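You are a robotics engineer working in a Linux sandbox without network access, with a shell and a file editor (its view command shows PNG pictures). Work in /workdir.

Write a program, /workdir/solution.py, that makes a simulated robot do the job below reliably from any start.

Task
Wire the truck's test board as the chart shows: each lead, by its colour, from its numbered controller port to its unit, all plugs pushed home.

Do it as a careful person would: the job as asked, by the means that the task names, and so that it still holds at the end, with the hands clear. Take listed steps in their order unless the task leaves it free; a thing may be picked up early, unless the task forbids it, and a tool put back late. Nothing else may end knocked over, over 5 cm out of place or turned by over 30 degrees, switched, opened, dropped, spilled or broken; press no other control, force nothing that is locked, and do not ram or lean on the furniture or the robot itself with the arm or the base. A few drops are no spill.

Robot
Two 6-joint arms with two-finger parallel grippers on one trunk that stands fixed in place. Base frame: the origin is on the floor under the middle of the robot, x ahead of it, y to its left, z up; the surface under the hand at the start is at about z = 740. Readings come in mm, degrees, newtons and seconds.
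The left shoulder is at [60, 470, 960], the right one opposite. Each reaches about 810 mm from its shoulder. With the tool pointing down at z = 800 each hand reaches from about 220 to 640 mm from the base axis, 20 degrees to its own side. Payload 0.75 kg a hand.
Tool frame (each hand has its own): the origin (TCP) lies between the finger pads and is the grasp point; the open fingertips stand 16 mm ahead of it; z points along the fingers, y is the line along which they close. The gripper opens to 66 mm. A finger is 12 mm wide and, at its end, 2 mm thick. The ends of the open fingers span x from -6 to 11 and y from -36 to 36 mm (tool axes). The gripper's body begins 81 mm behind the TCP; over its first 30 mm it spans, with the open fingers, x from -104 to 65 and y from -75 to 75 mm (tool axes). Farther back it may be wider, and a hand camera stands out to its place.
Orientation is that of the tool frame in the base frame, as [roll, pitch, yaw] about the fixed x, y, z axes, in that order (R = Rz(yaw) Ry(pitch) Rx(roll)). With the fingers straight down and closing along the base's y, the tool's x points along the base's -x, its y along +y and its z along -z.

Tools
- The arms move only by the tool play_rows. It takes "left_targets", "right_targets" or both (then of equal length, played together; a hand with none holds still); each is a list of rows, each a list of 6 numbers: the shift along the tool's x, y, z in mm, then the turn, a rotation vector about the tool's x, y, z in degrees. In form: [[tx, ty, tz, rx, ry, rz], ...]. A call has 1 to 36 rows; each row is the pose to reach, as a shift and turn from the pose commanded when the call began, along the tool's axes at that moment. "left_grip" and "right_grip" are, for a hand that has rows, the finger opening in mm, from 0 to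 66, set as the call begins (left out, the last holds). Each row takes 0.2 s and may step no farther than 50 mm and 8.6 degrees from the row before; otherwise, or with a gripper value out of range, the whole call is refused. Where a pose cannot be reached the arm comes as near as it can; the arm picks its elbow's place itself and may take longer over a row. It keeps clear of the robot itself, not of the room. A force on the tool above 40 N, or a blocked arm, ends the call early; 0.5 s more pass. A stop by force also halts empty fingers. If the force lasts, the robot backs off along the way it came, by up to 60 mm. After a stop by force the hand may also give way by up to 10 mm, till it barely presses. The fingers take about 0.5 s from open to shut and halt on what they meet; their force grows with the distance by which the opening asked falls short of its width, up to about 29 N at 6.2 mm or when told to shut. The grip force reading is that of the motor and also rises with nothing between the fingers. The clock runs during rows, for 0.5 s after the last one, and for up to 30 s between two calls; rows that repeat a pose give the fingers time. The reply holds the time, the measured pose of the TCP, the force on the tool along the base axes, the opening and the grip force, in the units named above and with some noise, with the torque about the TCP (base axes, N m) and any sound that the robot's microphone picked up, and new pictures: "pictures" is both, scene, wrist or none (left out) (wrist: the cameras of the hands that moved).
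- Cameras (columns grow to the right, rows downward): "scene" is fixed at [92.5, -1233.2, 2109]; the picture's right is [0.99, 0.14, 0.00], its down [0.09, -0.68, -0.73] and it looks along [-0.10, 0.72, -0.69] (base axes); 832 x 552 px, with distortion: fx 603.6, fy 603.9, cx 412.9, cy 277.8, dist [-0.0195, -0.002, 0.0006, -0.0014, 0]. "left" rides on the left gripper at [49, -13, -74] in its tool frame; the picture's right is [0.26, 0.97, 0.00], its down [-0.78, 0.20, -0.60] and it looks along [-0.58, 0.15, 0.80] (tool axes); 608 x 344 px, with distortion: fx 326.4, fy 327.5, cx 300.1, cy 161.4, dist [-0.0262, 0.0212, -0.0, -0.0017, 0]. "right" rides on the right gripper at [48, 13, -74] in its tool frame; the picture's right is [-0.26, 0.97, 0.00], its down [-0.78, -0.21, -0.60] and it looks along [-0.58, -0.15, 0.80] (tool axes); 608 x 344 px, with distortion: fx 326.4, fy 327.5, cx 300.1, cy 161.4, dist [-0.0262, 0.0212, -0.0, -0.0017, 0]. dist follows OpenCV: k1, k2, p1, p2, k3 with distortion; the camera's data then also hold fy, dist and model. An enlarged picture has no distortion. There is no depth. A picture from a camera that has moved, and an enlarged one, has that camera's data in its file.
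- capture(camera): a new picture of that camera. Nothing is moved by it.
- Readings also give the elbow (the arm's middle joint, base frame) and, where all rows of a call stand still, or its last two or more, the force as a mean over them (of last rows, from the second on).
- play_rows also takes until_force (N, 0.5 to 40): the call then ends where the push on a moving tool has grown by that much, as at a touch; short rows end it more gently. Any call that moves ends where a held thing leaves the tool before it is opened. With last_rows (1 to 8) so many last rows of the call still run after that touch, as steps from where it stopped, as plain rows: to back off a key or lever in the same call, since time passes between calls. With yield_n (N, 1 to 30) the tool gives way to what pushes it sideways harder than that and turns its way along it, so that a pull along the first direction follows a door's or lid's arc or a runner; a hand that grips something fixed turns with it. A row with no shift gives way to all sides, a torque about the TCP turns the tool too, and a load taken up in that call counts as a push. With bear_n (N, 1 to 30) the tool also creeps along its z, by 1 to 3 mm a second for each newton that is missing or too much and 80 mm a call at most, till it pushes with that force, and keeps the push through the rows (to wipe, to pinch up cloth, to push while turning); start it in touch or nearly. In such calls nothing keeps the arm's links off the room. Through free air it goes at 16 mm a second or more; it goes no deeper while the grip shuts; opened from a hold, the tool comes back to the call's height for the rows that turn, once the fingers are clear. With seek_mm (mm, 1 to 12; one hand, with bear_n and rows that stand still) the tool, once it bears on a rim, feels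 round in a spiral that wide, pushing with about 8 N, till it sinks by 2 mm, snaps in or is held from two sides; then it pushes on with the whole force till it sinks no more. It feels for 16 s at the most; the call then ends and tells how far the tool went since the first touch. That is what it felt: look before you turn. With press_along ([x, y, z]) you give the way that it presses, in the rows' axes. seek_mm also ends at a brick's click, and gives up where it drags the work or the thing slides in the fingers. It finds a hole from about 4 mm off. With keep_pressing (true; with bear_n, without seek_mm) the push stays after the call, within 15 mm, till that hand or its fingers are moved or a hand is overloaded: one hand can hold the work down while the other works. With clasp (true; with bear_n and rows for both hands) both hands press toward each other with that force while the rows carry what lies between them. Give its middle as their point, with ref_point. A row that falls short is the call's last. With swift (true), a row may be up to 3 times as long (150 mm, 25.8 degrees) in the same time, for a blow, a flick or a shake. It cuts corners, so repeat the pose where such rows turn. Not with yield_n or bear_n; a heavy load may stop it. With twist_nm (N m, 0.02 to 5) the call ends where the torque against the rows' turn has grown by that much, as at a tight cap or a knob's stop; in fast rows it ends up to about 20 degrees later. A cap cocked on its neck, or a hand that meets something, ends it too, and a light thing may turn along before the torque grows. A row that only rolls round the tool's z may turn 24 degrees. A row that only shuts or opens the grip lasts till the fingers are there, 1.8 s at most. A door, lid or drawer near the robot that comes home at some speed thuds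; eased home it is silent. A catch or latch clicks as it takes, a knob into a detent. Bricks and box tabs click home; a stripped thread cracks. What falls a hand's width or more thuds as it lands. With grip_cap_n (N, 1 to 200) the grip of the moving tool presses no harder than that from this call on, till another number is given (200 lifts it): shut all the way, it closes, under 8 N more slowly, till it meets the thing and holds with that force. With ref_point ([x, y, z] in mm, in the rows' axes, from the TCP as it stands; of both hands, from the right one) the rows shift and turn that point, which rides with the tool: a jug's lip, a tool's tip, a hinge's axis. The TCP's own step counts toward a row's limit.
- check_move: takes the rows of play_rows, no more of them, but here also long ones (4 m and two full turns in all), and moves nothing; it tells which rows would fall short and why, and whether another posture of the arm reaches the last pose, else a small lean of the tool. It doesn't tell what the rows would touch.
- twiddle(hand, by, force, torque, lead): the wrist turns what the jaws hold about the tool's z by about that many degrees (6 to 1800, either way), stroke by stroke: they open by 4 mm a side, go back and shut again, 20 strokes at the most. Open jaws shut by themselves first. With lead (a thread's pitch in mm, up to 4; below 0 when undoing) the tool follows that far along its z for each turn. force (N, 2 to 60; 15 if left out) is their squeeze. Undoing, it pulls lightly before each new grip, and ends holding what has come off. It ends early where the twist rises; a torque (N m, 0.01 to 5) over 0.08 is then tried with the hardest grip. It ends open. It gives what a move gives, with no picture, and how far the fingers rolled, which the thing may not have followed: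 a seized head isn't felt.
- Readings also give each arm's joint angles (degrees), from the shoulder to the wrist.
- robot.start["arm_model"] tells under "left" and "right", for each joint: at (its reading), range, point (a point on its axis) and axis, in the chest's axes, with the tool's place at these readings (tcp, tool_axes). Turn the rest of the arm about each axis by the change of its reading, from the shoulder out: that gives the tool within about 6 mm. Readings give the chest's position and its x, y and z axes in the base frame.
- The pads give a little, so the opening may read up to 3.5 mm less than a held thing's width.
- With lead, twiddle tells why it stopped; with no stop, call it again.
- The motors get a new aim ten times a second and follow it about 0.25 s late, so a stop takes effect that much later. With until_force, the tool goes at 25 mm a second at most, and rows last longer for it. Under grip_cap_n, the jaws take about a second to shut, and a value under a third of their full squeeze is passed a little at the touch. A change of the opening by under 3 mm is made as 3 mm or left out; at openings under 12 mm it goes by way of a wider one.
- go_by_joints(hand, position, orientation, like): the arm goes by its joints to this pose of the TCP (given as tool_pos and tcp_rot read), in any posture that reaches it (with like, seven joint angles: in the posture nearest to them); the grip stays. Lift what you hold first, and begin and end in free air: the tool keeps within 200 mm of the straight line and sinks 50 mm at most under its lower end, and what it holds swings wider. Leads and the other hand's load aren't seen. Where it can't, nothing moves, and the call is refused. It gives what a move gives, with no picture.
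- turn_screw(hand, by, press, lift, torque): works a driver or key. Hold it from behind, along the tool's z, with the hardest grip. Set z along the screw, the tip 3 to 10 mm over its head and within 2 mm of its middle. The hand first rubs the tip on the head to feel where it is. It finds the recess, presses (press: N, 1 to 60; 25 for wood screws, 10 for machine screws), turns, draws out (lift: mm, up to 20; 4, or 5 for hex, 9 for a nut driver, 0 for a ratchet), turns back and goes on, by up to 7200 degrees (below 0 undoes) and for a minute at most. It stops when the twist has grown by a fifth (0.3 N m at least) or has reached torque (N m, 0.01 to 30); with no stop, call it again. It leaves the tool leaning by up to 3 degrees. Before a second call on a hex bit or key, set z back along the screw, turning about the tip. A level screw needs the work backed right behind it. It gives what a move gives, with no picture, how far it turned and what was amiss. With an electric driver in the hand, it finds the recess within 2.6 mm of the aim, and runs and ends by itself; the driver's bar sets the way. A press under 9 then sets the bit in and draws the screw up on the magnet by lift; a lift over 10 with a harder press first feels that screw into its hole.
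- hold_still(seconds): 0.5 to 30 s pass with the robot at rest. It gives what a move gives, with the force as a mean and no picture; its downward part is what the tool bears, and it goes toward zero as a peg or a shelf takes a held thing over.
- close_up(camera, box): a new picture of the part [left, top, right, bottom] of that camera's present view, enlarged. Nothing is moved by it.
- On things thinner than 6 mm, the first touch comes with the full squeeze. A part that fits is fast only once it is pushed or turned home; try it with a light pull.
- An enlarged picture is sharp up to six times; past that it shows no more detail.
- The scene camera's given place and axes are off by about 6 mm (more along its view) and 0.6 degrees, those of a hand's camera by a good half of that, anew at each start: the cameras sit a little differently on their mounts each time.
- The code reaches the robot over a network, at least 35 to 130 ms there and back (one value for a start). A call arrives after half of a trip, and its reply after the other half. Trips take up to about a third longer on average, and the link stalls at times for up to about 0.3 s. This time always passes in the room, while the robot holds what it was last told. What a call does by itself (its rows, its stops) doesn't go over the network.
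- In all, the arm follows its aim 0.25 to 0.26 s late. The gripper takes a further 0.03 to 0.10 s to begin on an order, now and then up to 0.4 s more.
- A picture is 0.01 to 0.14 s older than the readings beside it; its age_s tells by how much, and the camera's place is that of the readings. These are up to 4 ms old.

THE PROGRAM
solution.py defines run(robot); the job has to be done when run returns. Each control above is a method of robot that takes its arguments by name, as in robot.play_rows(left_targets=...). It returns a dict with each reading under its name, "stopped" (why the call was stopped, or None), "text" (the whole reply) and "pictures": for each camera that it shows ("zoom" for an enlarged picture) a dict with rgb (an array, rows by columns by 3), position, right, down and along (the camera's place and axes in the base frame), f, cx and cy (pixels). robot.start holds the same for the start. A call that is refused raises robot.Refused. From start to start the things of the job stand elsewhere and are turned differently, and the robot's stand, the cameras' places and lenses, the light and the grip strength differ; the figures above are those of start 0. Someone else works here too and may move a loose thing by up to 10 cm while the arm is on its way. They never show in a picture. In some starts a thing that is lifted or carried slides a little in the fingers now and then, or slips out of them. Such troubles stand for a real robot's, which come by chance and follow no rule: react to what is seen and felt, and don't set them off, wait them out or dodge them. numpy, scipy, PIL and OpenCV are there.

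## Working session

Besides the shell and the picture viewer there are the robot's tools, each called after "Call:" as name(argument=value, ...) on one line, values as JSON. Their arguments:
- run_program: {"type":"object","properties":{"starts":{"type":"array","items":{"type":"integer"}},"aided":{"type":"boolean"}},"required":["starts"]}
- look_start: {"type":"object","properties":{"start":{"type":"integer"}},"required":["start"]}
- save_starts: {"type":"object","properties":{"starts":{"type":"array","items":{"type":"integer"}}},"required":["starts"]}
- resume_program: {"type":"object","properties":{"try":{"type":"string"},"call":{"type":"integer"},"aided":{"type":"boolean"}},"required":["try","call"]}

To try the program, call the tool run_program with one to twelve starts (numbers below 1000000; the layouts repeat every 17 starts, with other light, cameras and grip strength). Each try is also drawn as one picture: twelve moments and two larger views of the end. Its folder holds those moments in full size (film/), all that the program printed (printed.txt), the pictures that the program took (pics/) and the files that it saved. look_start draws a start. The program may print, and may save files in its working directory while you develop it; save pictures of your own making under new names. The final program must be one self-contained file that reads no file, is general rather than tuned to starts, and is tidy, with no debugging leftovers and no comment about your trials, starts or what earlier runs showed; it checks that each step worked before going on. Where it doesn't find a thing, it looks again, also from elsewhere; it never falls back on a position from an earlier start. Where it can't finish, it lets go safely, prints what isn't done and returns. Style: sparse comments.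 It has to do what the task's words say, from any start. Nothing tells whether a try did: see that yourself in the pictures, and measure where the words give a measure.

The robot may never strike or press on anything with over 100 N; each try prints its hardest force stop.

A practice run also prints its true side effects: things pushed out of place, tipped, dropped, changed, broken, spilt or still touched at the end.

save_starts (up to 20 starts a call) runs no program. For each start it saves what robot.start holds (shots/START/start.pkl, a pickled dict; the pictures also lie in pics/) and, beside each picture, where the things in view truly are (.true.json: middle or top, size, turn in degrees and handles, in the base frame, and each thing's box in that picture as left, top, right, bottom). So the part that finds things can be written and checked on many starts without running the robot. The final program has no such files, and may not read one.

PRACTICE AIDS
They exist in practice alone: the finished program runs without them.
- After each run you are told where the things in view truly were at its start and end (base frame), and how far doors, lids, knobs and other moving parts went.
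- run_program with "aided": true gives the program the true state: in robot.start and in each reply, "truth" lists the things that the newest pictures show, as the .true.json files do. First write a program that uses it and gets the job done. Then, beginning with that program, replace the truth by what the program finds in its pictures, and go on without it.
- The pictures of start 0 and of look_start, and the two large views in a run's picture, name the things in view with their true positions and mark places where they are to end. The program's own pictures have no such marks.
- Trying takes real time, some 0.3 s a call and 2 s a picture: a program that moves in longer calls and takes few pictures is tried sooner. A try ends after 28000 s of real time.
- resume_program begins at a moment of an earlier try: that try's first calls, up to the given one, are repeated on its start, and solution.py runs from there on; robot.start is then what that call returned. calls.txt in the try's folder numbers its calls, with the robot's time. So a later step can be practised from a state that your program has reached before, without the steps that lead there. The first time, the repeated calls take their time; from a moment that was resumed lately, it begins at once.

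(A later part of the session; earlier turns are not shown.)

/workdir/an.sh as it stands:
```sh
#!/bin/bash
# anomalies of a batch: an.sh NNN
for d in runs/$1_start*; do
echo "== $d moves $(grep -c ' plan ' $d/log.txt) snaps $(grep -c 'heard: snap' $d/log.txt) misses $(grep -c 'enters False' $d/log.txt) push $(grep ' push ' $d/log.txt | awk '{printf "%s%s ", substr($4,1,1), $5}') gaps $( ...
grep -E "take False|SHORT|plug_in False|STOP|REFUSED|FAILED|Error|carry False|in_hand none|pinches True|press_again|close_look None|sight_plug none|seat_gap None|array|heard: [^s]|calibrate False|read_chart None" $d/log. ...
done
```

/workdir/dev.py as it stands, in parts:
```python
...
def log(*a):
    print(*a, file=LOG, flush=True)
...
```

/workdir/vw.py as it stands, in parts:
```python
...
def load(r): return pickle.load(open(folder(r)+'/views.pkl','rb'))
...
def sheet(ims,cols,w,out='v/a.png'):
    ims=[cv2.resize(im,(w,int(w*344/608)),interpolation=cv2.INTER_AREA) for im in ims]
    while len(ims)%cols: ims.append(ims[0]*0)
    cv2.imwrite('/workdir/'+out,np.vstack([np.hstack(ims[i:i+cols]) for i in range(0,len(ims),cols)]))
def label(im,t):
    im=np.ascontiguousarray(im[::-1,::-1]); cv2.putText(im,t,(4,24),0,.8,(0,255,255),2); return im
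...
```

Call:
run_program(starts=[98,139,100,102,103,104,109,110,111,113,114,115])

```text
start 98: the program ran to its end; ended at 1070 s after 572 calls; force stops 0; side effects: none; picture: runs/048_start98/film.png
truly, at the start (base frame, mm): orange lead middle [253.0, 130.0, 743.0]; orange plug middle [237.0, 302.0, 746.0], turned -75.0 degrees; yellow lead middle [280.0, 57.0, 743.0]; yellow plug middle [265.0, 229.0, 746.0], turned -75.0 degrees; red lead middle [378.0, 159.0, 743.0]; red plug middle [385.0, 332.0, 746.0], turned -68.0 degrees; blue lead middle [350.0, 18.0, 743.0]; blue plug middle [331.0, 190.0, 746.0], turned -64.0 degrees; blue plug middle [368.0, -154.0, 746.0], turned -101.0 degrees; printed battery cover middle [380.0, 410.0, 749.0], turned -85.0 degrees; test board middle [522.0, 38.0, 768.0], turned -91.0 degrees; spares box right side middle [414.0, 487.0, 741.0], turned to -0.0 degrees (shut 90.0, open 0.0); spares box right front ear middle [325.0, 487.0, 741.0], turned to -0.0 degrees (shut 90.0, open 0.0); spares box right back ear middle [502.0, 487.0, 741.0], turned to 0.0 degrees (shut 90.0, open 0.0); leaf spring middle [580.0, -424.0, 767.0], turned -90.0 degrees; spares box right lid wing middle [592.0, 497.0, 741.0], turned to 0.0 degrees (shut 90.0, open 0.0)
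truly, at the end (base frame, mm): orange lead middle [504.0, 145.0, 849.0]; orange plug middle [495.0, 254.0, 785.0], turned 86.0 degrees; orange plug middle [503.0, 21.0, 787.0], turned 165.0 degrees; yellow lead middle [518.0, 156.0, 867.0]; yellow plug middle [495.0, 169.0, 785.0], turned -3.0 degrees; yellow plug middle [504.0, 92.0, 786.0], turned 166.0 degrees; red lead middle [510.0, -53.0, 873.0]; red plug middle [503.0, -15.0, 786.0], turned -16.0 degrees; red plug middle [492.0, -92.0, 785.0], turned -165.0 degrees; blue lead middle [504.0, -54.0, 852.0]; blue plug middle [504.0, 56.0, 787.0], turned 76.0 degrees; blue plug middle [491.0, -176.0, 785.0], turned -178.0 degrees; printed battery cover middle [380.0, 410.0, 749.0], turned -85.0 degrees; spares box right front ear middle [325.0, 487.0, 741.0], turned to -0.0 degrees (shut 90.0, open 0.0); trailer wheel middle [465.0, -556.0, 790.0], turned -90.0 degrees; spares box right side middle [414.0, 487.0, 741.0], turned to -0.0 degrees (shut 90.0, open 0.0)
truly, parts that move: spares box right side turns from 90 (shut) to 0 (open) degrees: -0 at the start, -0 to -0 on the way, -0 at the end; spares box right front ear turns from 90 (shut) to 0 (open) degrees: -0 at the start, -0 to -0 on the way, -0 at the end; spares box right back ear turns from 90 (shut) to 0 (open) degrees: 0 at the start, 0 to 0 on the way, 0 at the end; spares box right lid wing turns from 90 (shut) to 0 (open) degrees: 0 at the start, 0 to 0 on the way, 0 at the end; spares box front wall turns from 90 (shut) to 0 (open) degrees: -0 at the start, -0 to -0 on the way, -0 at the end; spares box wall top turns from 90 (shut) to 0 (open) degrees: -0 at the start, -0 to -0 on the way, -0 at the end
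8 seated 1293s cpu 58s

start 139: the program ran to its end; ended at 1275 s after 649 calls; force stops 0; side effects: none; picture: runs/048_start139/film.png
truly, at the start (base frame, mm): orange lead middle [343.0, 144.0, 743.0]; orange plug middle [333.0, 316.0, 746.0], turned -77.0 degrees; orange plug middle [352.0, -29.0, 746.0], turned -106.0 degrees; yellow lead middle [325.0, -37.0, 743.0]; yellow plug middle [349.0, -208.0, 746.0], turned -101.0 degrees; red lead middle [408.0, 74.0, 743.0]; red plug middle [371.0, 241.0, 746.0], turned -38.0 degrees; red plug middle [450.0, -93.0, 746.0], turned -80.0 degrees; blue lead middle [419.0, -77.0, 743.0]; blue plug middle [452.0, 92.0, 746.0], turned -83.0 degrees; blue plug middle [384.0, -246.0, 746.0], turned -111.0 degrees; test board middle [555.0, 52.0, 768.0], turned -89.0 degrees; printed battery cover middle [430.0, 360.0, 749.0], turned -85.0 degrees; spares box right front ear middle [375.0, 437.0, 741.0], turned to -0.0 degrees (shut 90.0, open 0.0); spares box right side middle [464.0, 437.0, 741.0], turned to -0.0 degrees (shut 90.0, open 0.0)
truly, at the end (base frame, mm): orange lead middle [543.0, 158.0, 848.0]; orange plug middle [524.0, 266.0, 785.0], turned 97.0 degrees; orange plug middle [536.0, 33.0, 787.0], turned 167.0 degrees; yellow lead middle [514.0, 88.0, 814.0]; yellow plug middle [536.0, 105.0, 787.0], turned -11.0 degrees; yellow plug middle [525.0, 181.0, 785.0], turned 77.0 degrees; red lead middle [543.0, 4.0, 809.0]; red plug middle [528.0, -79.0, 785.0], turned -35.0 degrees; red plug middle [537.0, -3.0, 786.0], turned 166.0 degrees; blue lead middle [519.0, -34.0, 824.0]; blue plug middle [528.0, -164.0, 785.0], turned 2.0 degrees; blue plug middle [536.0,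 69.0, 787.0], turned -154.0 degrees; spares box right front ear middle [375.0, 437.0, 741.0], turned to -0.0 degrees (shut 90.0, open 0.0); spares box inner wall middle [316.0, 550.0, 741.0], turned to -0.0 degrees (shut 90.0, open 0.0); spares box wall top middle [345.0, 550.0, 741.0], turned to -0.0 degrees (shut 90.0, open 0.0); spares box front wall middle [375.0, 550.0, 741.0], turned to -0.0 degrees (shut 90.0, open 0.0)
truly, parts that move: spares box right front ear turns from 90 (shut) to 0 (open) degrees: -0 at the start, -0 to -0 on the way, -0 at the end; spares box right side turns from 90 (shut) to 0 (open) degrees: -0 at the start, -0 to -0 on the way, -0 at the end; spares box right back ear turns from 90 (shut) to 0 (open) degrees: 0 at the start, 0 to 0 on the way, 0 at the end; spares box inner wall turns from 90 (shut) to 0 (open) degrees: -0 at the start, -0 to -0 on the way, -0 at the end; spares box wall top turns from 90 (shut) to 0 (open) degrees: -0 at the start, -0 to -0 on the way, -0 at the end; spares box front wall turns from 90 (shut) to 0 (open) degrees: -0 at the start, -0 to -0 on the way, -0 at the end
8 seated 1547s cpu 61s

start 100: the program ran to its end; ended at 902 s after 505 calls; force stops 0; side effects: none; picture: runs/048_start100/film.png
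truly, at the start (base frame, mm): orange lead middle [334.0, 215.0, 743.0]; orange plug middle [349.0, 387.0, 746.0], turned -86.0 degrees; orange plug middle [316.0, 43.0, 746.0], turned -114.0 degrees; yellow lead middle [280.0, 140.0, 743.0]; yellow plug middle [271.0, 313.0, 746.0], turned -77.0 degrees; yellow plug middle [288.0, -32.0, 746.0], turned -106.0 degrees; red lead middle [382.0, 196.0, 743.0]; red plug middle [385.0, 369.0, 746.0], turned -67.0 degrees; red plug middle [377.0, 24.0, 746.0], turned -119.0 degrees; blue lead middle [360.0, 93.0, 743.0]; blue plug middle [350.0, 266.0, 746.0], turned -71.0 degrees; blue plug middle [367.0, -79.0, 746.0], turned -104.0 degrees; printed battery cover middle [380.0, 460.0, 749.0], turned -85.0 degrees; test board middle [494.0, 126.0, 768.0], turned -87.0 degrees; spares box right side middle [414.0, 537.0, 741.0], turned to -0.0 degrees (shut 90.0, open 0.0); spares box right back ear middle [502.0, 537.0, 741.0], turned to 0.0 degrees (shut 90.0, open 0.0)
truly, at the end (base frame, mm): orange lead middle [467.0, 209.0, 813.0]; orange plug middle [477.0, 107.0, 786.0], turned -11.0 degrees; orange plug middle [456.0, 339.0, 784.0], turned -146.0 degrees; yellow lead middle [492.0, 243.0, 865.0]; yellow plug middle [460.0, 254.0, 785.0], turned 13.0 degrees; yellow plug middle [474.0, 178.0, 787.0], turned 169.0 degrees; red lead middle [500.0, -4.0, 830.0]; red plug middle [473.0, -6.0, 784.0], turned -11.0 degrees; red plug middle [479.0, 71.0, 787.0], turned -103.0 degrees; blue lead middle [483.0, 25.0, 853.0]; blue plug middle [475.0, 143.0, 787.0], turned -11.0 degrees; blue plug middle [476.0, -91.0, 785.0], turned -163.0 degrees; trailer wheel middle [465.0, -506.0, 790.0], turned -90.0 degrees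; printed battery cover middle [380.0, 460.0, 749.0], turned -85.0 degrees; spares box right front ear middle [325.0, 537.0, 741.0], turned to -0.0 degrees (shut 90.0, open 0.0); spares box right side middle [414.0, 537.0, 741.0], turned to -0.0 degrees (shut 90.0, open 0.0)
truly, parts that move: spares box right side turns from 90 (shut) to 0 (open) degrees: -0 at the start, -0 to -0 on the way, -0 at the end; spares box right back ear turns from 90 (shut) to 0 (open) degrees: 0 at the start, 0 to 0 on the way, 0 at the end; spares box right front ear turns from 90 (shut) to 0 (open) degrees: -0 at the start, -0 to -0 on the way, -0 at the end; spares box front wall turns from 90 (shut) to 0 (open) degrees: -0 at the start, -0 to -0 on the way, -0 at the end; spares box wall top turns from 90 (shut) to 0 (open) degrees: -0 at the start, -0 to -0 on the way, -0 at the end
8 seated 1169s cpu 43s

start 102: the program ran to its end; ended at 898 s after 494 calls; force stops 0; side effects: none; picture: runs/048_start102/film.png
truly, at the start (base frame, mm): orange lead middle [363.0, 22.0, 743.0]; orange plug middle [376.0, 194.0, 746.0], turned -84.0 degrees; orange plug middle [351.0, -150.0, 746.0], turned -107.0 degrees; yellow lead middle [277.0, 9.0, 743.0]; yellow plug middle [273.0, 182.0, 746.0], turned -79.0 degrees; yellow plug middle [279.0, -163.0, 746.0], turned -108.0 degrees; red lead middle [428.0, 51.0, 743.0]; red plug middle [444.0, 224.0, 746.0], turned -70.0 degrees; red plug middle [411.0, -120.0, 746.0], turned -125.0 degrees; blue lead middle [378.0, -67.0, 743.0]; blue plug middle [408.0, 103.0, 746.0], turned -67.0 degrees; blue plug middle [338.0, -234.0, 746.0], turned -127.0 degrees; printed battery cover middle [430.0, 360.0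, 749.0], turned -85.0 degrees; spares box right front ear middle [375.0, 437.0, 741.0], turned to -0.0 degrees (shut 90.0, open 0.0); test board middle [572.0, -1.0, 768.0], turned -95.0 degrees; spares box right side middle [464.0, 437.0, 741.0], turned to -0.0 degrees (shut 90.0, open 0.0)
truly, at the end (base frame, mm): orange lead middle [558.0, 106.0, 851.0]; orange plug middle [563.0, 216.0, 785.0], turned -8.0 degrees; orange plug middle [552.0, -17.0, 787.0], turned -171.0 degrees; yellow lead middle [540.0, 141.0, 821.0]; yellow plug middle [559.0, 54.0, 787.0], turned 70.0 degrees; yellow plug middle [556.0, 131.0, 785.0], turned 161.0 degrees; red lead middle [554.0, -103.0, 874.0]; red plug middle [549.0, -53.0, 786.0], turned -32.0 degrees; red plug middle [532.0, -128.0, 785.0], turned -170.0 degrees; blue lead middle [544.0, -105.0, 851.0]; blue plug middle [556.0, 18.0, 787.0], turned -21.0 degrees; blue plug middle [523.0, -213.0, 785.0], turned 87.0 degrees; spares box right front ear middle [375.0, 437.0, 741.0], turned to -0.0 degrees (shut 90.0, open 0.0); spares box inner wall middle [316.0, 550.0, 741.0], turned to -0.0 degrees (shut 90.0, open 0.0); spares box wall top middle [345.0, 550.0, 741.0], turned to -0.0 degrees (shut 90.0, open 0.0); spares box front wall middle [374.0, 550.0, 741.0], turned to -0.0 degrees (shut 90.0, open 0.0)
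truly, parts that move: spares box right front ear turns from 90 (shut) to 0 (open) degrees: -0 at the start, -0 to -0 on the way, -0 at the end; spares box right side turns from 90 (shut) to 0 (open) degrees: -0 at the start, -0 to -0 on the way, -0 at the end; spares box right back ear turns from 90 (shut) to 0 (open) degrees: 0 at the start, 0 to 0 on the way, 0 at the end; spares box right lid wing turns from 90 (shut) to 0 (open) degrees: 0 at the start, 0 to 0 on the way, 0 at the end; spares box inner wall turns from 90 (shut) to 0 (open) degrees: -0 at the start, -0 to -0 on the way, -0 at the end; spares box wall top turns from 90 (shut) to 0 (open) degrees: -0 at the start, -0 to -0 on the way, -0 at the end; spares box front wall turns from 90 (shut) to 0 (open) degrees: -0 at the start, -0 to -0 on the way, -0 at the end
8 seated 1191s cpu 44s

start 103: the program ran to its end; ended at 887 s after 493 calls; force stops 0; side effects: none; picture: runs/048_start103/film.png
truly, at the start (base frame, mm): orange lead middle [304.0, 85.0, 743.0]; orange plug middle [282.0, 256.0, 746.0], turned -65.0 degrees; orange plug middle [324.0, -86.0, 746.0], turned -93.0 degrees; yellow lead middle [295.0, 86.0, 744.0]; yellow plug middle [320.0, 257.0, 746.0], turned -96.0 degrees; yellow plug middle [278.0, -84.0, 746.0], turned -130.0 degrees; red lead middle [386.0, 24.0, 743.0]; red plug middle [370.0, 197.0, 746.0], turned -60.0 degrees; red plug middle [400.0, -148.0, 746.0], turned -113.0 degrees; blue lead middle [298.0, -16.0, 744.0]; blue plug middle [326.0, 154.0, 746.0], turned -72.0 degrees; blue plug middle [265.0, -185.0, 746.0], turned -133.0 degrees; test board middle [516.0, 96.0, 768.0], turned -90.0 degrees; printed battery cover middle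 [380.0, 410.0, 749.0], turned -85.0 degrees
truly, at the end (base frame, mm): orange lead middle [491.0, 201.0, 851.0]; orange plug middle [486.0, 311.0, 785.0], turned 10.0 degrees; orange plug middle [498.0, 78.0, 787.0], turned 166.0 degrees; yellow lead middle [520.0, 158.0, 858.0]; yellow plug middle [487.0, 226.0, 785.0], turned -11.0 degrees; yellow plug middle [497.0, 150.0, 786.0], turned 77.0 degrees; red lead middle [510.0, 15.0, 874.0]; red plug middle [498.0, 42.0, 787.0], turned -12.0 degrees; red plug middle [489.0, -34.0, 785.0], turned -164.0 degrees; blue lead middle [501.0, 3.0, 851.0]; blue plug middle [498.0, 114.0, 787.0], turned 76.0 degrees; blue plug middle [489.0, -119.0, 785.0], turned -167.0 degrees; printed battery cover middle [380.0, 410.0, 749.0], turned -85.0 degrees; spares box right front ear middle [325.0, 487.0, 741.0], turned to -0.0 degrees (shut 90.0, open 0.0); trailer wheel middle [465.0, -556.0, 790.0], turned -90.0 degrees; spares box right side middle [414.0, 487.0, 741.0], turned to -0.0 degrees (shut 90.0, open 0.0)
truly, parts that move: spares box right side turns from 90 (shut) to 0 (open) degrees: -0 at the start, -0 to -0 on the way, -0 at the end; spares box right front ear turns from 90 (shut) to 0 (open) degrees: -0 at the start, -0 to -0 on the way, -0 at the end; spares box front wall turns from 90 (shut) to 0 (open) degrees: -0 at the start, -0 to -0 on the way, -0 at the end; spares box right back ear turns from 90 (shut) to 0 (open) degrees: 0 at the start, 0 to 0 on the way, 0 at the end; spares box right lid wing turns from 90 (shut) to 0 (open) degrees: 0 at the start, 0 to 0 on the way, 0 at the end
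8 seated 1143s cpu 44s

start 104: the program ran to its end; ended at 901 s after 508 calls; force stops 0; side effects: none; picture: runs/048_start104/film.png
truly, at the start (base frame, mm): orange lead middle [356.0, 6.0, 743.0]; orange plug middle [344.0, 178.0, 746.0], turned -77.0 degrees; orange plug middle [370.0, -166.0, 746.0], turned -106.0 degrees; yellow lead middle [277.0, -58.0, 743.0]; yellow plug middle [297.0, -230.0, 746.0], turned -102.0 degrees; red lead middle [374.0, 64.0, 743.0]; red plug middle [370.0, 237.0, 746.0], turned -35.0 degrees; red plug middle [378.0, -109.0, 746.0], turned -131.0 degrees; blue lead middle [339.0, -66.0, 743.0]; blue plug middle [341.0, 107.0, 746.0], turned -71.0 degrees; blue plug middle [334.0, -239.0, 746.0], turned -109.0 degrees; printed battery cover middle [380.0, 360.0, 749.0], turned -85.0 degrees; test board middle [494.0, 33.0, 768.0], turned -91.0 degrees; spares box right side middle [414.0, 437.0, 741.0], turned to -0.0 degrees (shut 90.0, open 0.0); spares box right front ear middle [325.0, 437.0, 741.0], turned to -0.0 degrees (shut 90.0, open 0.0); spares box right back ear middle [502.0, 437.0, 741.0], turned to 0.0 degrees (shut 90.0, open 0.0)
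truly, at the end (base frame, mm): orange lead middle [479.0, 133.0, 852.0]; orange plug middle [471.0, 248.0, 784.0], turned 17.0 degrees; orange plug middle [475.0, 15.0, 787.0], turned -164.0 degrees; yellow lead middle [482.0, 150.0, 871.0]; yellow plug middle [469.0, 164.0, 785.0], turned -15.0 degrees; yellow plug middle [477.0, 87.0, 787.0], turned -146.0 degrees; red lead middle [494.0, -61.0, 865.0]; red plug middle [474.0, -21.0, 786.0], turned -14.0 degrees; red plug middle [462.0, -97.0, 785.0], turned -168.0 degrees; blue lead middle [451.0, -74.0, 828.0]; blue plug middle [459.0, -181.0, 785.0], turned 11.0 degrees; blue plug middle [476.0, 51.0, 786.0], turned -164.0 degrees; spares box right front ear middle [325.0, 437.0, 741.0], turned to -0.0 degrees (shut 90.0, open 0.0); printed battery cover middle [380.0, 360.0, 749.0], turned -85.0 degrees; spares box wall top middle [295.0, 550.0, 741.0], turned to -0.0 degrees (shut 90.0, open 0.0); spares box front wall middle [325.0, 550.0, 741.0], turned to -0.0 degrees (shut 90.0, open 0.0)
truly, parts that move: spares box right side turns from 90 (shut) to 0 (open) degrees: -0 at the start, -0 to -0 on the way, -0 at the end; spares box right front ear turns from 90 (shut) to 0 (open) degrees: -0 at the start, -0 to -0 on the way, -0 at the end; spares box right back ear turns from 90 (shut) to 0 (open) degrees: 0 at the start, 0 to 0 on the way, 0 at the end; spares box wall top turns from 90 (shut) to 0 (open) degrees: -0 at the start, -0 to -0 on the way, -0 at the end; spares box front wall turns from 90 (shut) to 0 (open) degrees: -0 at the start, -0 to -0 on the way, -0 at the end; spares box inner wall turns from 90 (shut) to 0 (open) degrees: -0 at the start, -0 to -0 on the way, -0 at the end
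8 seated 1104s cpu 45s

start 109: the program ran to its end; ended at 886 s after 501 calls; force stops 0; side effects: none; picture: runs/048_start109/film.png
truly, at the start (base frame, mm): orange plug middle [285.0, -35.0, 746.0], turned -88.0 degrees; yellow lead middle [266.0, 16.0, 743.0]; yellow plug middle [279.0, -156.0, 746.0], turned -131.0 degrees; red lead middle [345.0, 161.0, 743.0]; red plug middle [329.0, 333.0, 746.0], turned -60.0 degrees; red plug middle [360.0, -11.0, 746.0], turned -113.0 degrees; blue lead middle [405.0, 25.0, 743.0]; blue plug middle [409.0, 198.0, 746.0], turned -73.0 degrees; blue plug middle [399.0, -148.0, 746.0], turned -108.0 degrees; printed battery cover middle [380.0, 460.0, 749.0], turned -85.0 degrees; spares box right front ear middle [325.0, 537.0, 741.0], turned to -0.0 degrees (shut 90.0, open 0.0); spares box right side middle [414.0, 537.0, 741.0], turned to -0.0 degrees (shut 90.0, open 0.0); spares box right back ear middle [502.0, 537.0, 741.0], turned to 0.0 degrees (shut 90.0, open 0.0); test board middle [528.0, 91.0, 768.0], turned -85.0 degrees; spares box front wall middle [325.0, 650.0, 741.0], turned to -0.0 degrees (shut 90.0, open 0.0); spares box right lid wing middle [592.0, 547.0, 741.0], turned to 0.0 degrees (shut 90.0, open 0.0)
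truly, at the end (base frame, mm): orange lead middle [515.0, 196.0, 843.0]; orange plug middle [482.0, 303.0, 784.0], turned 101.0 degrees; orange plug middle [511.0, 71.0, 787.0], turned 170.0 degrees; yellow lead middle [474.0, 227.0, 821.0]; yellow plug middle [505.0, 143.0, 787.0], turned 80.0 degrees; yellow plug middle [489.0, 218.0, 785.0], turned 170.0 degrees; red lead middle [525.0, -14.0, 874.0]; red plug middle [514.0, 36.0, 786.0], turned -11.0 degrees; red plug middle [510.0, -41.0, 785.0], turned -161.0 degrees; blue lead middle [518.0, -14.0, 852.0]; blue plug middle [508.0, 107.0, 787.0], turned -11.0 degrees; blue plug middle [516.0, -126.0, 785.0], turned -172.0 degrees; trailer wheel middle [465.0, -506.0, 790.0], turned -90.0 degrees; printed battery cover middle [380.0, 460.0, 749.0], turned -85.0 degrees; spares box right front ear middle [325.0, 537.0, 741.0], turned to -0.0 degrees (shut 90.0, open 0.0); spares box right side middle [414.0, 537.0, 741.0], turned to -0.0 degrees (shut 90.0, open 0.0)
truly, parts that move: spares box right front ear turns from 90 (shut) to 0 (open) degrees: -0 at the start, -0 to -0 on the way, -0 at the end; spares box right side turns from 90 (shut) to 0 (open) degrees: -0 at the start, -0 to -0 on the way, -0 at the end; spares box right back ear turns from 90 (shut) to 0 (open) degrees: 0 at the start, 0 to 0 on the way, 0 at the end; spares box front wall turns from 90 (shut) to 0 (open) degrees: -0 at the start, -0 to -0 on the way, -0 at the end; spares box right lid wing turns from 90 (shut) to 0 (open) degrees: 0 at the start, 0 to 0 on the way, 0 at the end; spares box wall top turns from 90 (shut) to 0 (open) degrees: -0 at the start, -0 to -0 on the way, -0 at the end; spares box inner wall turns from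 90 (shut) to 0 (open) degrees: -0 at the start, -0 to -0 on the way, -0 at the end
8 seated 1182s cpu 51s

start 110: the program ran to its end; ended at 1013 s after 557 calls; force stops 0; side effects: none; picture: runs/048_start110/film.png
truly, at the start (base frame, mm): orange lead middle [282.0, 63.0, 743.0]; orange plug middle [317.0, -105.0, 746.0], turned -87.0 degrees; yellow lead middle [252.0, -8.0, 743.0]; yellow plug middle [237.0, 164.0, 746.0], turned -76.0 degrees; yellow plug middle [265.0, -181.0, 746.0], turned -104.0 degrees; red lead middle [366.0, 75.0, 743.0]; red plug middle [353.0, 247.0, 746.0], turned -61.0 degrees; red plug middle [378.0, -97.0, 746.0], turned -114.0 degrees; blue lead middle [294.0, -12.0, 744.0]; blue plug middle [312.0, 158.0, 746.0], turned -108.0 degrees; blue plug middle [310.0, -182.0, 746.0], turned -131.0 degrees; test board middle [505.0, 72.0, 768.0], turned -85.0 degrees; printed battery cover middle [380.0, 410.0, 749.0], turned -85.0 degrees; leaf spring middle [580.0, -424.0, 767.0], turned -90.0 degrees; spares box right front ear middle [325.0, 487.0, 741.0], turned to -0.0 degrees (shut 90.0, open 0.0); wiring chart middle [759.0, 17.0, 873.0], turned -89.0 degrees
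truly, at the end (base frame, mm): orange lead middle [481.0, 175.0, 850.0]; orange plug middle [458.0, 284.0, 785.0], turned 103.0 degrees; yellow lead middle [486.0, 131.0, 862.0]; yellow plug middle [465.0, 200.0, 785.0], turned 3.0 degrees; yellow plug middle [481.0, 125.0, 787.0], turned 80.0 degrees; red lead middle [507.0, -27.0, 874.0]; red plug middle [488.0, -60.0, 785.0], turned -160.0 degrees; blue lead middle [498.0, -22.0, 851.0]; blue plug middle [485.0, 89.0, 787.0], turned 81.0 degrees; blue plug middle [496.0, -144.0, 785.0], turned -162.0 degrees; printed battery cover middle [380.0, 410.0, 749.0], turned -85.0 degrees; spares box right front ear middle [325.0, 487.0, 741.0], turned to -0.0 degrees (shut 90.0, open 0.0); trailer wheel middle [465.0, -556.0, 790.0], turned -90.0 degrees; spares box right side middle [414.0, 487.0, 741.0], turned to -0.0 degrees (shut 90.0, open 0.0); spares box front wall middle [325.0, 600.0, 741.0], turned to -0.0 degrees (shut 90.0, open 0.0); spares box inner wall middle [266.0, 600.0, 741.0], turned to -0.0 degrees (shut 90.0, open 0.0)
truly, parts that move: spares box right front ear turns from 90 (shut) to 0 (open) degrees: -0 at the start, -0 to -0 on the way, -0 at the end; spares box right side turns from 90 (shut) to 0 (open) degrees: -0 at the start, -0 to -0 on the way, -0 at the end; spares box inner wall turns from 90 (shut) to 0 (open) degrees: -0 at the start, -0 to -0 on the way, -0 at the end; spares box front wall turns from 90 (shut) to 0 (open) degrees: -0 at the start, -0 to -0 on the way, -0 at the end; spares box wall top turns from 90 (shut) to 0 (open) degrees: -0 at the start, -0 to -0 on the way, -0 at the end; spares box right back ear turns from 90 (shut) to 0 (open) degrees: 0 at the start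, 0 to 0 on the way, 0 at the end
8 seated 1205s cpu 66s

start 111: the program ran to its end; ended at 889 s after 491 calls; force stops 0; side effects: none; picture: runs/048_start111/film.png
truly, at the start (base frame, mm): orange lead middle [354.0, -1.0, 743.0]; orange plug middle [344.0, 172.0, 746.0], turned -38.0 degrees; orange plug middle [370.0, -173.0, 746.0], turned -171.0 degrees; yellow lead middle [324.0, -73.0, 743.0]; yellow plug middle [363.0, -241.0, 746.0], turned -109.0 degrees; red lead middle [396.0, -78.0, 743.0]; red plug middle [377.0, 94.0, 746.0], turned -9.0 degrees; red plug middle [412.0, -250.0, 746.0], turned -160.0 degrees; blue lead middle [417.0, -142.0, 743.0]; blue plug middle [401.0, 30.0, 746.0], turned -56.0 degrees; blue plug middle [438.0, -314.0, 746.0], turned -103.0 degrees; printed battery cover middle [430.0, 260.0, 749.0], turned -85.0 degrees; test board middle [571.0, -86.0, 768.0], turned -85.0 degrees; spares box right front ear middle [375.0, 337.0, 741.0], turned to -0.0 degrees (shut 90.0, open 0.0); spares box right side middle [464.0, 337.0, 741.0], turned to -0.0 degrees (shut 90.0, open 0.0); leaf spring middle [630.0, -574.0, 767.0], turned -90.0 degrees
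truly, at the end (base frame, mm): orange lead middle [537.0, 3.0, 851.0]; orange plug middle [524.0, 125.0, 785.0], turned -10.0 degrees; orange plug middle [552.0, -107.0, 787.0], turned 110.0 degrees; yellow lead middle [551.0, 36.0, 865.0]; yellow plug middle [531.0, 41.0, 785.0], turned 79.0 degrees; yellow plug middle [547.0, -35.0, 787.0], turned -162.0 degrees; red lead middle [575.0, -190.0, 873.0]; red plug middle [556.0, -142.0, 787.0], turned 16.0 degrees; red plug middle [552.0, -219.0, 785.0], turned -173.0 degrees; blue lead middle [553.0, -192.0, 848.0]; blue plug middle [559.0, -303.0, 784.0], turned -7.0 degrees; blue plug middle [550.0, -71.0, 787.0], turned -163.0 degrees; spares box inner wall middle [316.0, 450.0, 741.0], turned to -0.0 degrees (shut 90.0, open 0.0); spares box front wall middle [375.0, 450.0, 741.0], turned to -0.0 degrees (shut 90.0, open 0.0); spares box left front ear middle [375.0, 563.0, 741.0], turned to -0.0 degrees (shut 90.0, open 0.0); spares box right front ear middle [375.0, 337.0, 741.0], turned to -0.0 degrees (shut 90.0, open 0.0)
truly, parts that move: spares box right front ear turns from 90 (shut) to 0 (open) degrees: -0 at the start, -0 to -0 on the way, -0 at the end; spares box right side turns from 90 (shut) to 0 (open) degrees: -0 at the start, -0 to -0 on the way, -0 at the end; spares box inner wall turns from 90 (shut) to 0 (open) degrees: -0 at the start, -0 to -0 on the way, -0 at the end; spares box front wall turns from 90 (shut) to 0 (open) degrees: -0 at the start, -0 to -0 on the way, -0 at the end; spares box right back ear turns from 90 (shut) to 0 (open) degrees: 0 at the start, 0 to 0 on the way, 0 at the end; spares box right lid wing turns from 90 (shut) to 0 (open) degrees: 0 at the start,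 0 to 0 on the way, 0 at the end; spares box left front ear turns from 90 (shut) to 0 (open) degrees: -0 at the start, -0 to -0 on the way, -0 at the end; spares box left side turns from 90 (shut) to 0 (open) degrees: -0 at the start, -0 to -0 on the way, -0 at the end
8 seated 1097s cpu 44s

start 113: the program ran to its end; ended at 993 s after 538 calls; force stops 0; side effects: none; picture: runs/048_start113/film.png
truly, at the start (base frame, mm): orange lead middle [341.0, -35.0, 743.0]; orange plug middle [343.0, 138.0, 746.0], turned -81.0 degrees; orange plug middle [338.0, -207.0, 746.0], turned -110.0 degrees; yellow lead middle [306.0, -55.0, 743.0]; yellow plug middle [307.0, 118.0, 746.0], turned -80.0 degrees; yellow plug middle [304.0, -228.0, 746.0], turned -110.0 degrees; red lead middle [437.0, 43.0, 743.0]; red plug middle [409.0, 209.0, 746.0], turned -81.0 degrees; red plug middle [391.0, -112.0, 749.0], turned 16.0 degrees; blue lead middle [386.0, -54.0, 743.0]; blue plug middle [412.0, -224.0, 746.0], turned -103.0 degrees; test board middle [554.0, -9.0, 768.0], turned -94.0 degrees; printed battery cover middle [430.0, 360.0, 749.0], turned -85.0 degrees; spares box right front ear middle [375.0, 437.0, 741.0], turned to -0.0 degrees (shut 90.0, open 0.0); spares box right side middle [464.0, 437.0, 741.0], turned to -0.0 degrees (shut 90.0, open 0.0); spares box right back ear middle [552.0, 437.0, 741.0], turned to 0.0 degrees (shut 90.0, open 0.0)
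truly, at the end (base frame, mm): orange lead middle [541.0, 97.0, 851.0]; orange plug middle [542.0, 208.0, 785.0], turned 82.0 degrees; yellow lead middle [555.0, 112.0, 866.0]; yellow plug middle [536.0, 123.0, 785.0], turned 69.0 degrees; yellow plug middle [540.0, 46.0, 786.0], turned -161.0 degrees; red lead middle [564.0, -88.0, 851.0]; red plug middle [516.0, -136.0, 785.0], turned -81.0 degrees; blue lead middle [512.0, -102.0, 847.0]; blue plug middle [509.0, -221.0, 785.0], turned 8.0 degrees; spares box right front ear middle [375.0, 437.0, 741.0], turned to -0.0 degrees (shut 90.0, open 0.0); spares box inner wall middle [316.0, 550.0, 741.0], turned to -0.0 degrees (shut 90.0, open 0.0); spares box wall top middle [345.0, 550.0, 741.0], turned to -0.0 degrees (shut 90.0, open 0.0); spares box front wall middle [375.0, 550.0, 741.0], turned to -0.0 degrees (shut 90.0, open 0.0); printed battery cover middle [430.0, 360.0, 749.0], turned -85.0 degrees; spares box right side middle [464.0, 437.0, 741.0], turned to -0.0 degrees (shut 90.0, open 0.0); spares box middle [464.0, 550.0, 741.0], turned -90.0 degrees
truly, parts that move: spares box right front ear turns from 90 (shut) to 0 (open) degrees: -0 at the start, -0 to -0 on the way, -0 at the end; spares box right side turns from 90 (shut) to 0 (open) degrees: -0 at the start, -0 to -0 on the way, -0 at the end; spares box right back ear turns from 90 (shut) to 0 (open) degrees: 0 at the start, 0 to 0 on the way, 0 at the end; spares box inner wall turns from 90 (shut) to 0 (open) degrees: -0 at the start, -0 to -0 on the way, -0 at the end; spares box wall top turns from 90 (shut) to 0 (open) degrees: -0 at the start, -0 to -0 on the way, -0 at the end; spares box front wall turns from 90 (shut) to 0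 (open) degrees: -0 at the start, -0 to -0 on the way, -0 at the end; spares box right lid wing turns from 90 (shut) to 0 (open) degrees: 0 at the start, 0 to 0 on the way, 0 at the end
8 seated 1245s cpu 47s

start 114: the program ran to its end; ended at 916 s after 495 calls; force stops 0; side effects: none; picture: runs/048_start114/film.png
truly, at the start (base frame, mm): orange lead middle [360.0, 3.0, 743.0]; orange plug middle [378.0, 174.0, 746.0], turned -87.0 degrees; orange plug middle [341.0, -169.0, 746.0], turned -115.0 degrees; yellow lead middle [286.0, -25.0, 743.0]; yellow plug middle [278.0, -198.0, 746.0], turned -112.0 degrees; red lead middle [430.0, 128.0, 744.0]; red plug middle [406.0, 299.0, 746.0], turned -35.0 degrees; red plug middle [442.0, -43.0, 746.0], turned -78.0 degrees; blue lead middle [431.0, -16.0, 743.0]; blue plug middle [444.0, 156.0, 746.0], turned 32.0 degrees; blue plug middle [428.0, -188.0, 746.0], turned -120.0 degrees; printed battery cover middle [430.0, 360.0, 749.0], turned -85.0 degrees; spares box right front ear middle [375.0, 437.0, 741.0], turned to -0.0 degrees (shut 90.0, open 0.0); test board middle [561.0, -10.0, 768.0], turned -89.0 degrees; spares box right side middle [464.0, 437.0, 741.0], turned to -0.0 degrees (shut 90.0, open 0.0); spares box right back ear middle [552.0, 437.0, 741.0], turned to 0.0 degrees (shut 90.0, open 0.0)
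truly, at the end (base frame, mm): orange lead middle [541.0, 95.0, 851.0]; orange plug middle [528.0, 205.0, 785.0], turned -3.0 degrees; orange plug middle [543.0, -28.0, 787.0], turned -164.0 degrees; yellow lead middle [544.0, 110.0, 870.0]; yellow plug middle [530.0, 120.0, 785.0], turned -12.0 degrees; yellow plug middle [542.0, 44.0, 787.0], turned -155.0 degrees; red lead middle [539.0, -139.0, 853.0]; red plug middle [544.0, -64.0, 787.0], turned -26.0 degrees; red plug middle [535.0, -140.0, 785.0], turned -75.0 degrees; blue lead middle [549.0, -112.0, 851.0]; blue plug middle [536.0, -225.0, 784.0], turned 170.0 degrees; spares box right front ear middle [375.0, 437.0, 741.0], turned to -0.0 degrees (shut 90.0, open 0.0); spares box inner wall middle [316.0, 550.0, 741.0], turned to -0.0 degrees (shut 90.0, open 0.0); spares box wall top middle [345.0, 550.0, 741.0], turned to -0.0 degrees (shut 90.0, open 0.0); spares box front wall middle [375.0, 550.0, 741.0], turned to -0.0 degrees (shut 90.0, open 0.0); printed battery cover middle [430.0, 360.0, 749.0], turned -85.0 degrees
truly, parts that move: spares box right front ear turns from 90 (shut) to 0 (open) degrees: -0 at the start, -0 to -0 on the way, -0 at the end; spares box right side turns from 90 (shut) to 0 (open) degrees: -0 at the start, -0 to -0 on the way, -0 at the end; spares box right back ear turns from 90 (shut) to 0 (open) degrees: 0 at the start, 0 to 0 on the way, 0 at the end; spares box right lid wing turns from 90 (shut) to 0 (open) degrees: 0 at the start, 0 to 0 on the way, 0 at the end; spares box inner wall turns from 90 (shut) to 0 (open) degrees: -0 at the start, -0 to -0 on the way, -0 at the end; spares box wall top turns from 90 (shut) to 0 (open) degrees: -0 at the start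, -0 to -0 on the way, -0 at the end; spares box front wall turns from 90 (shut) to 0 (open) degrees: -0 at the start, -0 to -0 on the way, -0 at the end; spares box left front ear turns from 90 (shut) to 0 (open) degrees: -0 at the start, -0 to -0 on the way, -0 at the end
8 seated 1196s cpu 45s

start 115: the program ran to its end; ended at 1007 s after 542 calls; force stops 0; side effects: none; picture: runs/048_start115/film.png
truly, at the start (base frame, mm): orange lead middle [253.0, 130.0, 743.0]; orange plug middle [237.0, 302.0, 746.0], turned -75.0 degrees; orange plug middle [267.0, -42.0, 746.0], turned -104.0 degrees; yellow lead middle [280.0, 57.0, 743.0]; yellow plug middle [265.0, 229.0, 746.0], turned -75.0 degrees; yellow plug middle [293.0, -115.0, 746.0], turned -105.0 degrees; red lead middle [378.0, 159.0, 743.0]; red plug middle [385.0, 332.0, 746.0], turned -68.0 degrees; red plug middle [369.0, -13.0, 746.0], turned -121.0 degrees; blue lead middle [350.0, 18.0, 743.0]; blue plug middle [368.0, -154.0, 746.0], turned -101.0 degrees; printed battery cover middle [380.0, 410.0, 749.0], turned -85.0 degrees; test board middle [522.0, 38.0, 768.0], turned -91.0 degrees; spares box right front ear middle [325.0, 487.0, 741.0], turned to -0.0 degrees (shut 90.0, open 0.0); spares box right side middle [414.0, 487.0, 741.0], turned to -0.0 degrees (shut 90.0, open 0.0); spares box right back ear middle [502.0, 487.0, 741.0], turned to 0.0 degrees (shut 90.0, open 0.0)
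truly, at the end (base frame, mm): orange lead middle [505.0, 144.0, 850.0]; orange plug middle [495.0, 254.0, 784.0], turned 98.0 degrees; yellow lead middle [520.0, 155.0, 867.0]; yellow plug middle [495.0, 169.0, 785.0], turned -13.0 degrees; yellow plug middle [504.0, 92.0, 787.0], turned 165.0 degrees; blue lead middle [504.0, -55.0, 852.0]; blue plug middle [504.0, 56.0, 787.0], turned 74.0 degrees; blue plug middle [492.0, -177.0, 785.0], turned -177.0 degrees; printed battery cover middle [380.0, 410.0, 749.0], turned -85.0 degrees; spares box right front ear middle [325.0, 487.0, 741.0], turned to -0.0 degrees (shut 90.0, open 0.0); trailer wheel middle [465.0, -556.0, 790.0], turned -90.0 degrees; spares box right side middle [414.0, 487.0, 741.0], turned to -0.0 degrees (shut 90.0, open 0.0); spares box front wall middle [325.0, 600.0, 741.0], turned to -0.0 degrees (shut 90.0, open 0.0); spares box wall top middle [295.0, 600.0, 741.0], turned to -0.0 degrees (shut 90.0, open 0.0); spares box inner wall middle [266.0, 600.0, 741.0], turned to -0.0 degrees (shut 90.0, open 0.0); spares box middle [414.0, 600.0, 741.0], turned -90.0 degrees
truly, parts that move: spares box right front ear turns from 90 (shut) to 0 (open) degrees: -0 at the start, -0 to -0 on the way, -0 at the end; spares box right side turns from 90 (shut) to 0 (open) degrees: -0 at the start, -0 to -0 on the way, -0 at the end; spares box right back ear turns from 90 (shut) to 0 (open) degrees: 0 at the start, 0 to 0 on the way, 0 at the end; spares box front wall turns from 90 (shut) to 0 (open) degrees: -0 at the start, -0 to -0 on the way, -0 at the end; spares box wall top turns from 90 (shut) to 0 (open) degrees: -0 at the start, -0 to -0 on the way, -0 at the end; spares box inner wall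 turns from 90 (shut) to 0 (open) degrees: -0 at the start, -0 to -0 on the way, -0 at the end; spares box right lid wing turns from 90 (shut) to 0 (open) degrees: 0 at the start, 0 to 0 on the way, 0 at the end
8 seated 1220s cpu 57s
```

```bash
cd /workdir && ./an.sh 048; for d in runs/048_start*; do echo $d $(grep -c "over_lead True" $d/log.txt)/$(grep -c "over_lead" $d/log.txt) $(grep -h "Not done" $d/printed.txt); done; grep -A2 " sweep " runs/048_start*/log.txt | grep -E "sweep|enters" | cut -c1-120
```

```text
== runs/048_start100 moves 8 snaps 8 misses 1 push T21 T21 T21 T21 T21 T21 T21 T21  gaps -0.2 -0.1 0.1 0.1 -0.0 0.4 -0.3 0.3 
== runs/048_start102 moves 8 snaps 8 misses 0 push T21 T21 T21 T21 T21 T21 T21 T21  gaps -0.1 -0.4 -0.1 -0.1 0.6 0.2 0.4 -0.1 
== runs/048_start103 moves 8 snaps 8 misses 0 push T21 T21 T21 T21 T21 T21 T21 T21  gaps 0.5 0.1 0.5 0.3 0.4 0.1 0.4 -0.3 
== runs/048_start104 moves 8 snaps 8 misses 1 push T21 T21 T21 T21 T21 T21 T21 T21  gaps 0.3 -0.1 0.0 0.2 -0.2 0.3 0.3 -0.0 
== runs/048_start109 moves 9 snaps 8 misses 0 push T21 T21 T21 T21 T21 T21 T21 T21  gaps -0.3 0.4 0.1 -0.0 0.1 0.3 0.1 0.3 
[431 v117] take False
== runs/048_start110 moves 11 snaps 8 misses 0 push T21 T21 T21 T21 T21 T21 T21 T21  gaps 0.2 0.4 -0.1 0.1 0.3 -0.4 -0.3 0.3 
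[54 v24] read_chart None
[62 v26] read_chart None
[192 v64] take False
[409 v118] plan 29.1 l yellow(238,164,746 94 s0.91) (14, -25, 0, (0, 0, 0)) ->(array([264., 206.]), 90); 74
[428 v122] plan 28.2 l yellow(261,208,746 87 s0.88) (-28, 0, 0, (0, 0, 0)) ->(array([318., 211.]), 80); 44
== runs/048_start111 moves 8 snaps 8 misses 0 push T21 T21 T21 T21 T21 T21 T21 T21  gaps 0.1 0.6 0.4 -0.4 0.2 0.5 -0.1 0.4 
== runs/048_start113 moves 9 snaps 8 misses 0 push T21 T21 T21 T21 T21 T21 T21 T21  gaps 0.3 -0.0 0.1 0.1 0.0 -0.0 0.4 0.5 
[58 v25] read_chart None
[456 v123] in_hand none gap 15.4 0.59/40 0.69/73
[459 v123] take False
== runs/048_start114 moves 9 snaps 8 misses 0 push T21 T21 T21 T21 T21 T21 T21 T21  gaps -0.3 0.2 0.0 0.3 -0.1 0.4 0.1 0.4 
[431 v114] take False
== runs/048_start115 moves 9 snaps 8 misses 1 push T21 T21 T21 T21 T21 T21 T21 T21  gaps 0.5 0.4 0.2 -0.0 0.5 0.3 0.5 -0.4 
[402 v111] plan 32.6 r orange(261,-41,743 -85 s0.87) (-14, 0, 0, (0, 0, 0)) ->(array([295., -75.]), -80); 247
== runs/048_start139 moves 11 snaps 8 misses 2 push T21 T21 T21 T21 T21 T21 T21 T21  gaps -0.3 0.2 -0.3 1.5 0.4 0.3 0.3 0.2 0.6 
[54 v24] read_chart None
[58 v25] read_chart None
[62 v26] read_chart None
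[66 v27] read_chart None
[70 v28] read_chart None
[377 v107] plan -15.6 r yellow(379,-120,746 -129 s0.87) (14, 0, 0, (0, 0, 0)) ->(array([302., -24.]), -150); 8
[524 v136] plan -12.0 l blue(425,272,746 131 s0.86) (0, 0, 0, (0, 0, 0)) ->(array([283., -17.]), -160); 34
[540 v139] plan -14.0 r blue(336,35,746 -142 s0.83) (-14, 0, 0, (0, 0, 0)) ->(array([330., -98.]), -140); 102
[633 v156] press_again 3 1.4886500270658303 ()
== runs/048_start98 moves 9 snaps 8 misses 2 push T21 T21 T21 T21 T21 T21 T21 T28  gaps 0.1 -0.0 -0.1 0.0 0.4 1.2 -0.0 -0.1 0.0 
[392 v109] plan 32.6 r orange(261,-39,744 -85 s0.85) (-14, 0, 0, (0, 0, 0)) ->(array([296., -74.]), -80); 247
[564 v145] press_again 1 1.1606555246751213 ()
runs/048_start100 1/9
runs/048_start102 1/8
runs/048_start103 1/8
runs/048_start104 0/9
runs/048_start109 1/8
runs/048_start110 1/8
runs/048_start111 1/8
runs/048_start113 1/8
runs/048_start114 2/8
runs/048_start115 1/9
runs/048_start139 3/10
runs/048_start98 1/10
runs/048_start100/log.txt:[470 v126] sweep [ 0.2 -0.1  2.4]
runs/048_start102/log.txt:[321 v95] sweep [-0.3  0.5  2.6]
runs/048_start103/log.txt:[409 v114] sweep [ 0.1 -0.1  2.8]
runs/048_start109/log.txt:[466 v125] sweep [ 0.3 -0.1  2.4]
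runs/048_start110/log.txt:[287 v89] sweep [-0.2  0.7  0.9]
runs/048_start111/log.txt:[456 v124] sweep [-0.4 -0.   2.1]
runs/048_start113/log.txt:[327 v97] sweep [0.  0.4 3.9]
runs/048_start114/log.txt:[207 v67] sweep [-0.4  0.   2.9]
runs/048_start114/log.txt:[408 v111] sweep [-0.4 -0.1  3. ]
runs/048_start115/log.txt:[382 v108] sweep [-0.1  0.2  1.8]
runs/048_start139/log.txt:[243 v75] sweep [-0.1 -0.5  3.1]
runs/048_start139/log.txt:[497 v131] sweep [0.3 0.6 2.7]
runs/048_start139/log.txt:[591 v149] sweep [0.2 0.1 2.1]
runs/048_start98/log.txt:[372 v106] sweep [0.1 0.5 2.7]
```

```bash
cd /workdir && for d in runs/048_start*; do grep -E " sweep | enters " $d/log.txt | grep -A1 " sweep " | grep enters | sed "s|^|${d#runs/} |"; done; echo; grep -h "enters False" runs/048_start*/log.txt; cat > t17.py <<'EOF'
from vw import *
import re
ims=[]
for d in sorted(glob.glob('runs/048_start*')):
    V=load(d)
    for l in open(d+'/log.txt'):
        m=re.match(r'\[\d+ v(\d+)\] over_lead True',l)
        if m:
            im=cv2.imdecode(V[int(m[1])]['rgb'],1)[...,::-1]
            ims.append(label(im,d[14:]+' '+m[1]))
sheet(ims,4,380)
EOF
python t17.py
```

```text
048_start100 [473 v126] enters True [-0.8 -0.2 -3.7]
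048_start102 [324 v95] enters True [-0.6  0.1 -2.6]
048_start103 [412 v114] enters True [-1.2 -0.2 -4.1]
048_start109 [469 v125] enters True [-1.1 -0.1 -5.4]
048_start110 [290 v89] enters True [-0.7 -0.3 -3.9]
048_start111 [459 v124] enters True [-0.8 -0.2 -3.7]
048_start113 [330 v97] enters True [-0.5  0.3 -2.9]
048_start114 [210 v67] enters True [-1.1  0.5 -3.8]
048_start114 [411 v111] enters True [-0.1 -0.9 -3.9]
048_start115 [385 v108] enters True [-1.2 -0.2 -4. ]
048_start139 [246 v75] enters True [-0.3 -0.4 -3.6]
048_start139 [500 v131] enters True [-1.  -0.3 -3.7]
048_start139 [594 v149] enters True [-0.6 -0.6 -2.6]
048_start98 [375 v106] enters True [-0.4 -1.  -3.5]

[317 v96] enters False [ 0.7  0.4 -0.4]
[214 v69] enters False [ 0.2  1.8 -1.4]
[211 v68] enters False [ 0.3 -1.6 -0.7]
[353 v103] enters False [ 0.7 -0.1  0.7]
[428 v117] enters False [ 0.  -1.  -0.1]
[495 v132] enters False [-0.4 -0.5 -1.2]
[505 v134] enters False [-1.1 -0.1 -0.9]
```

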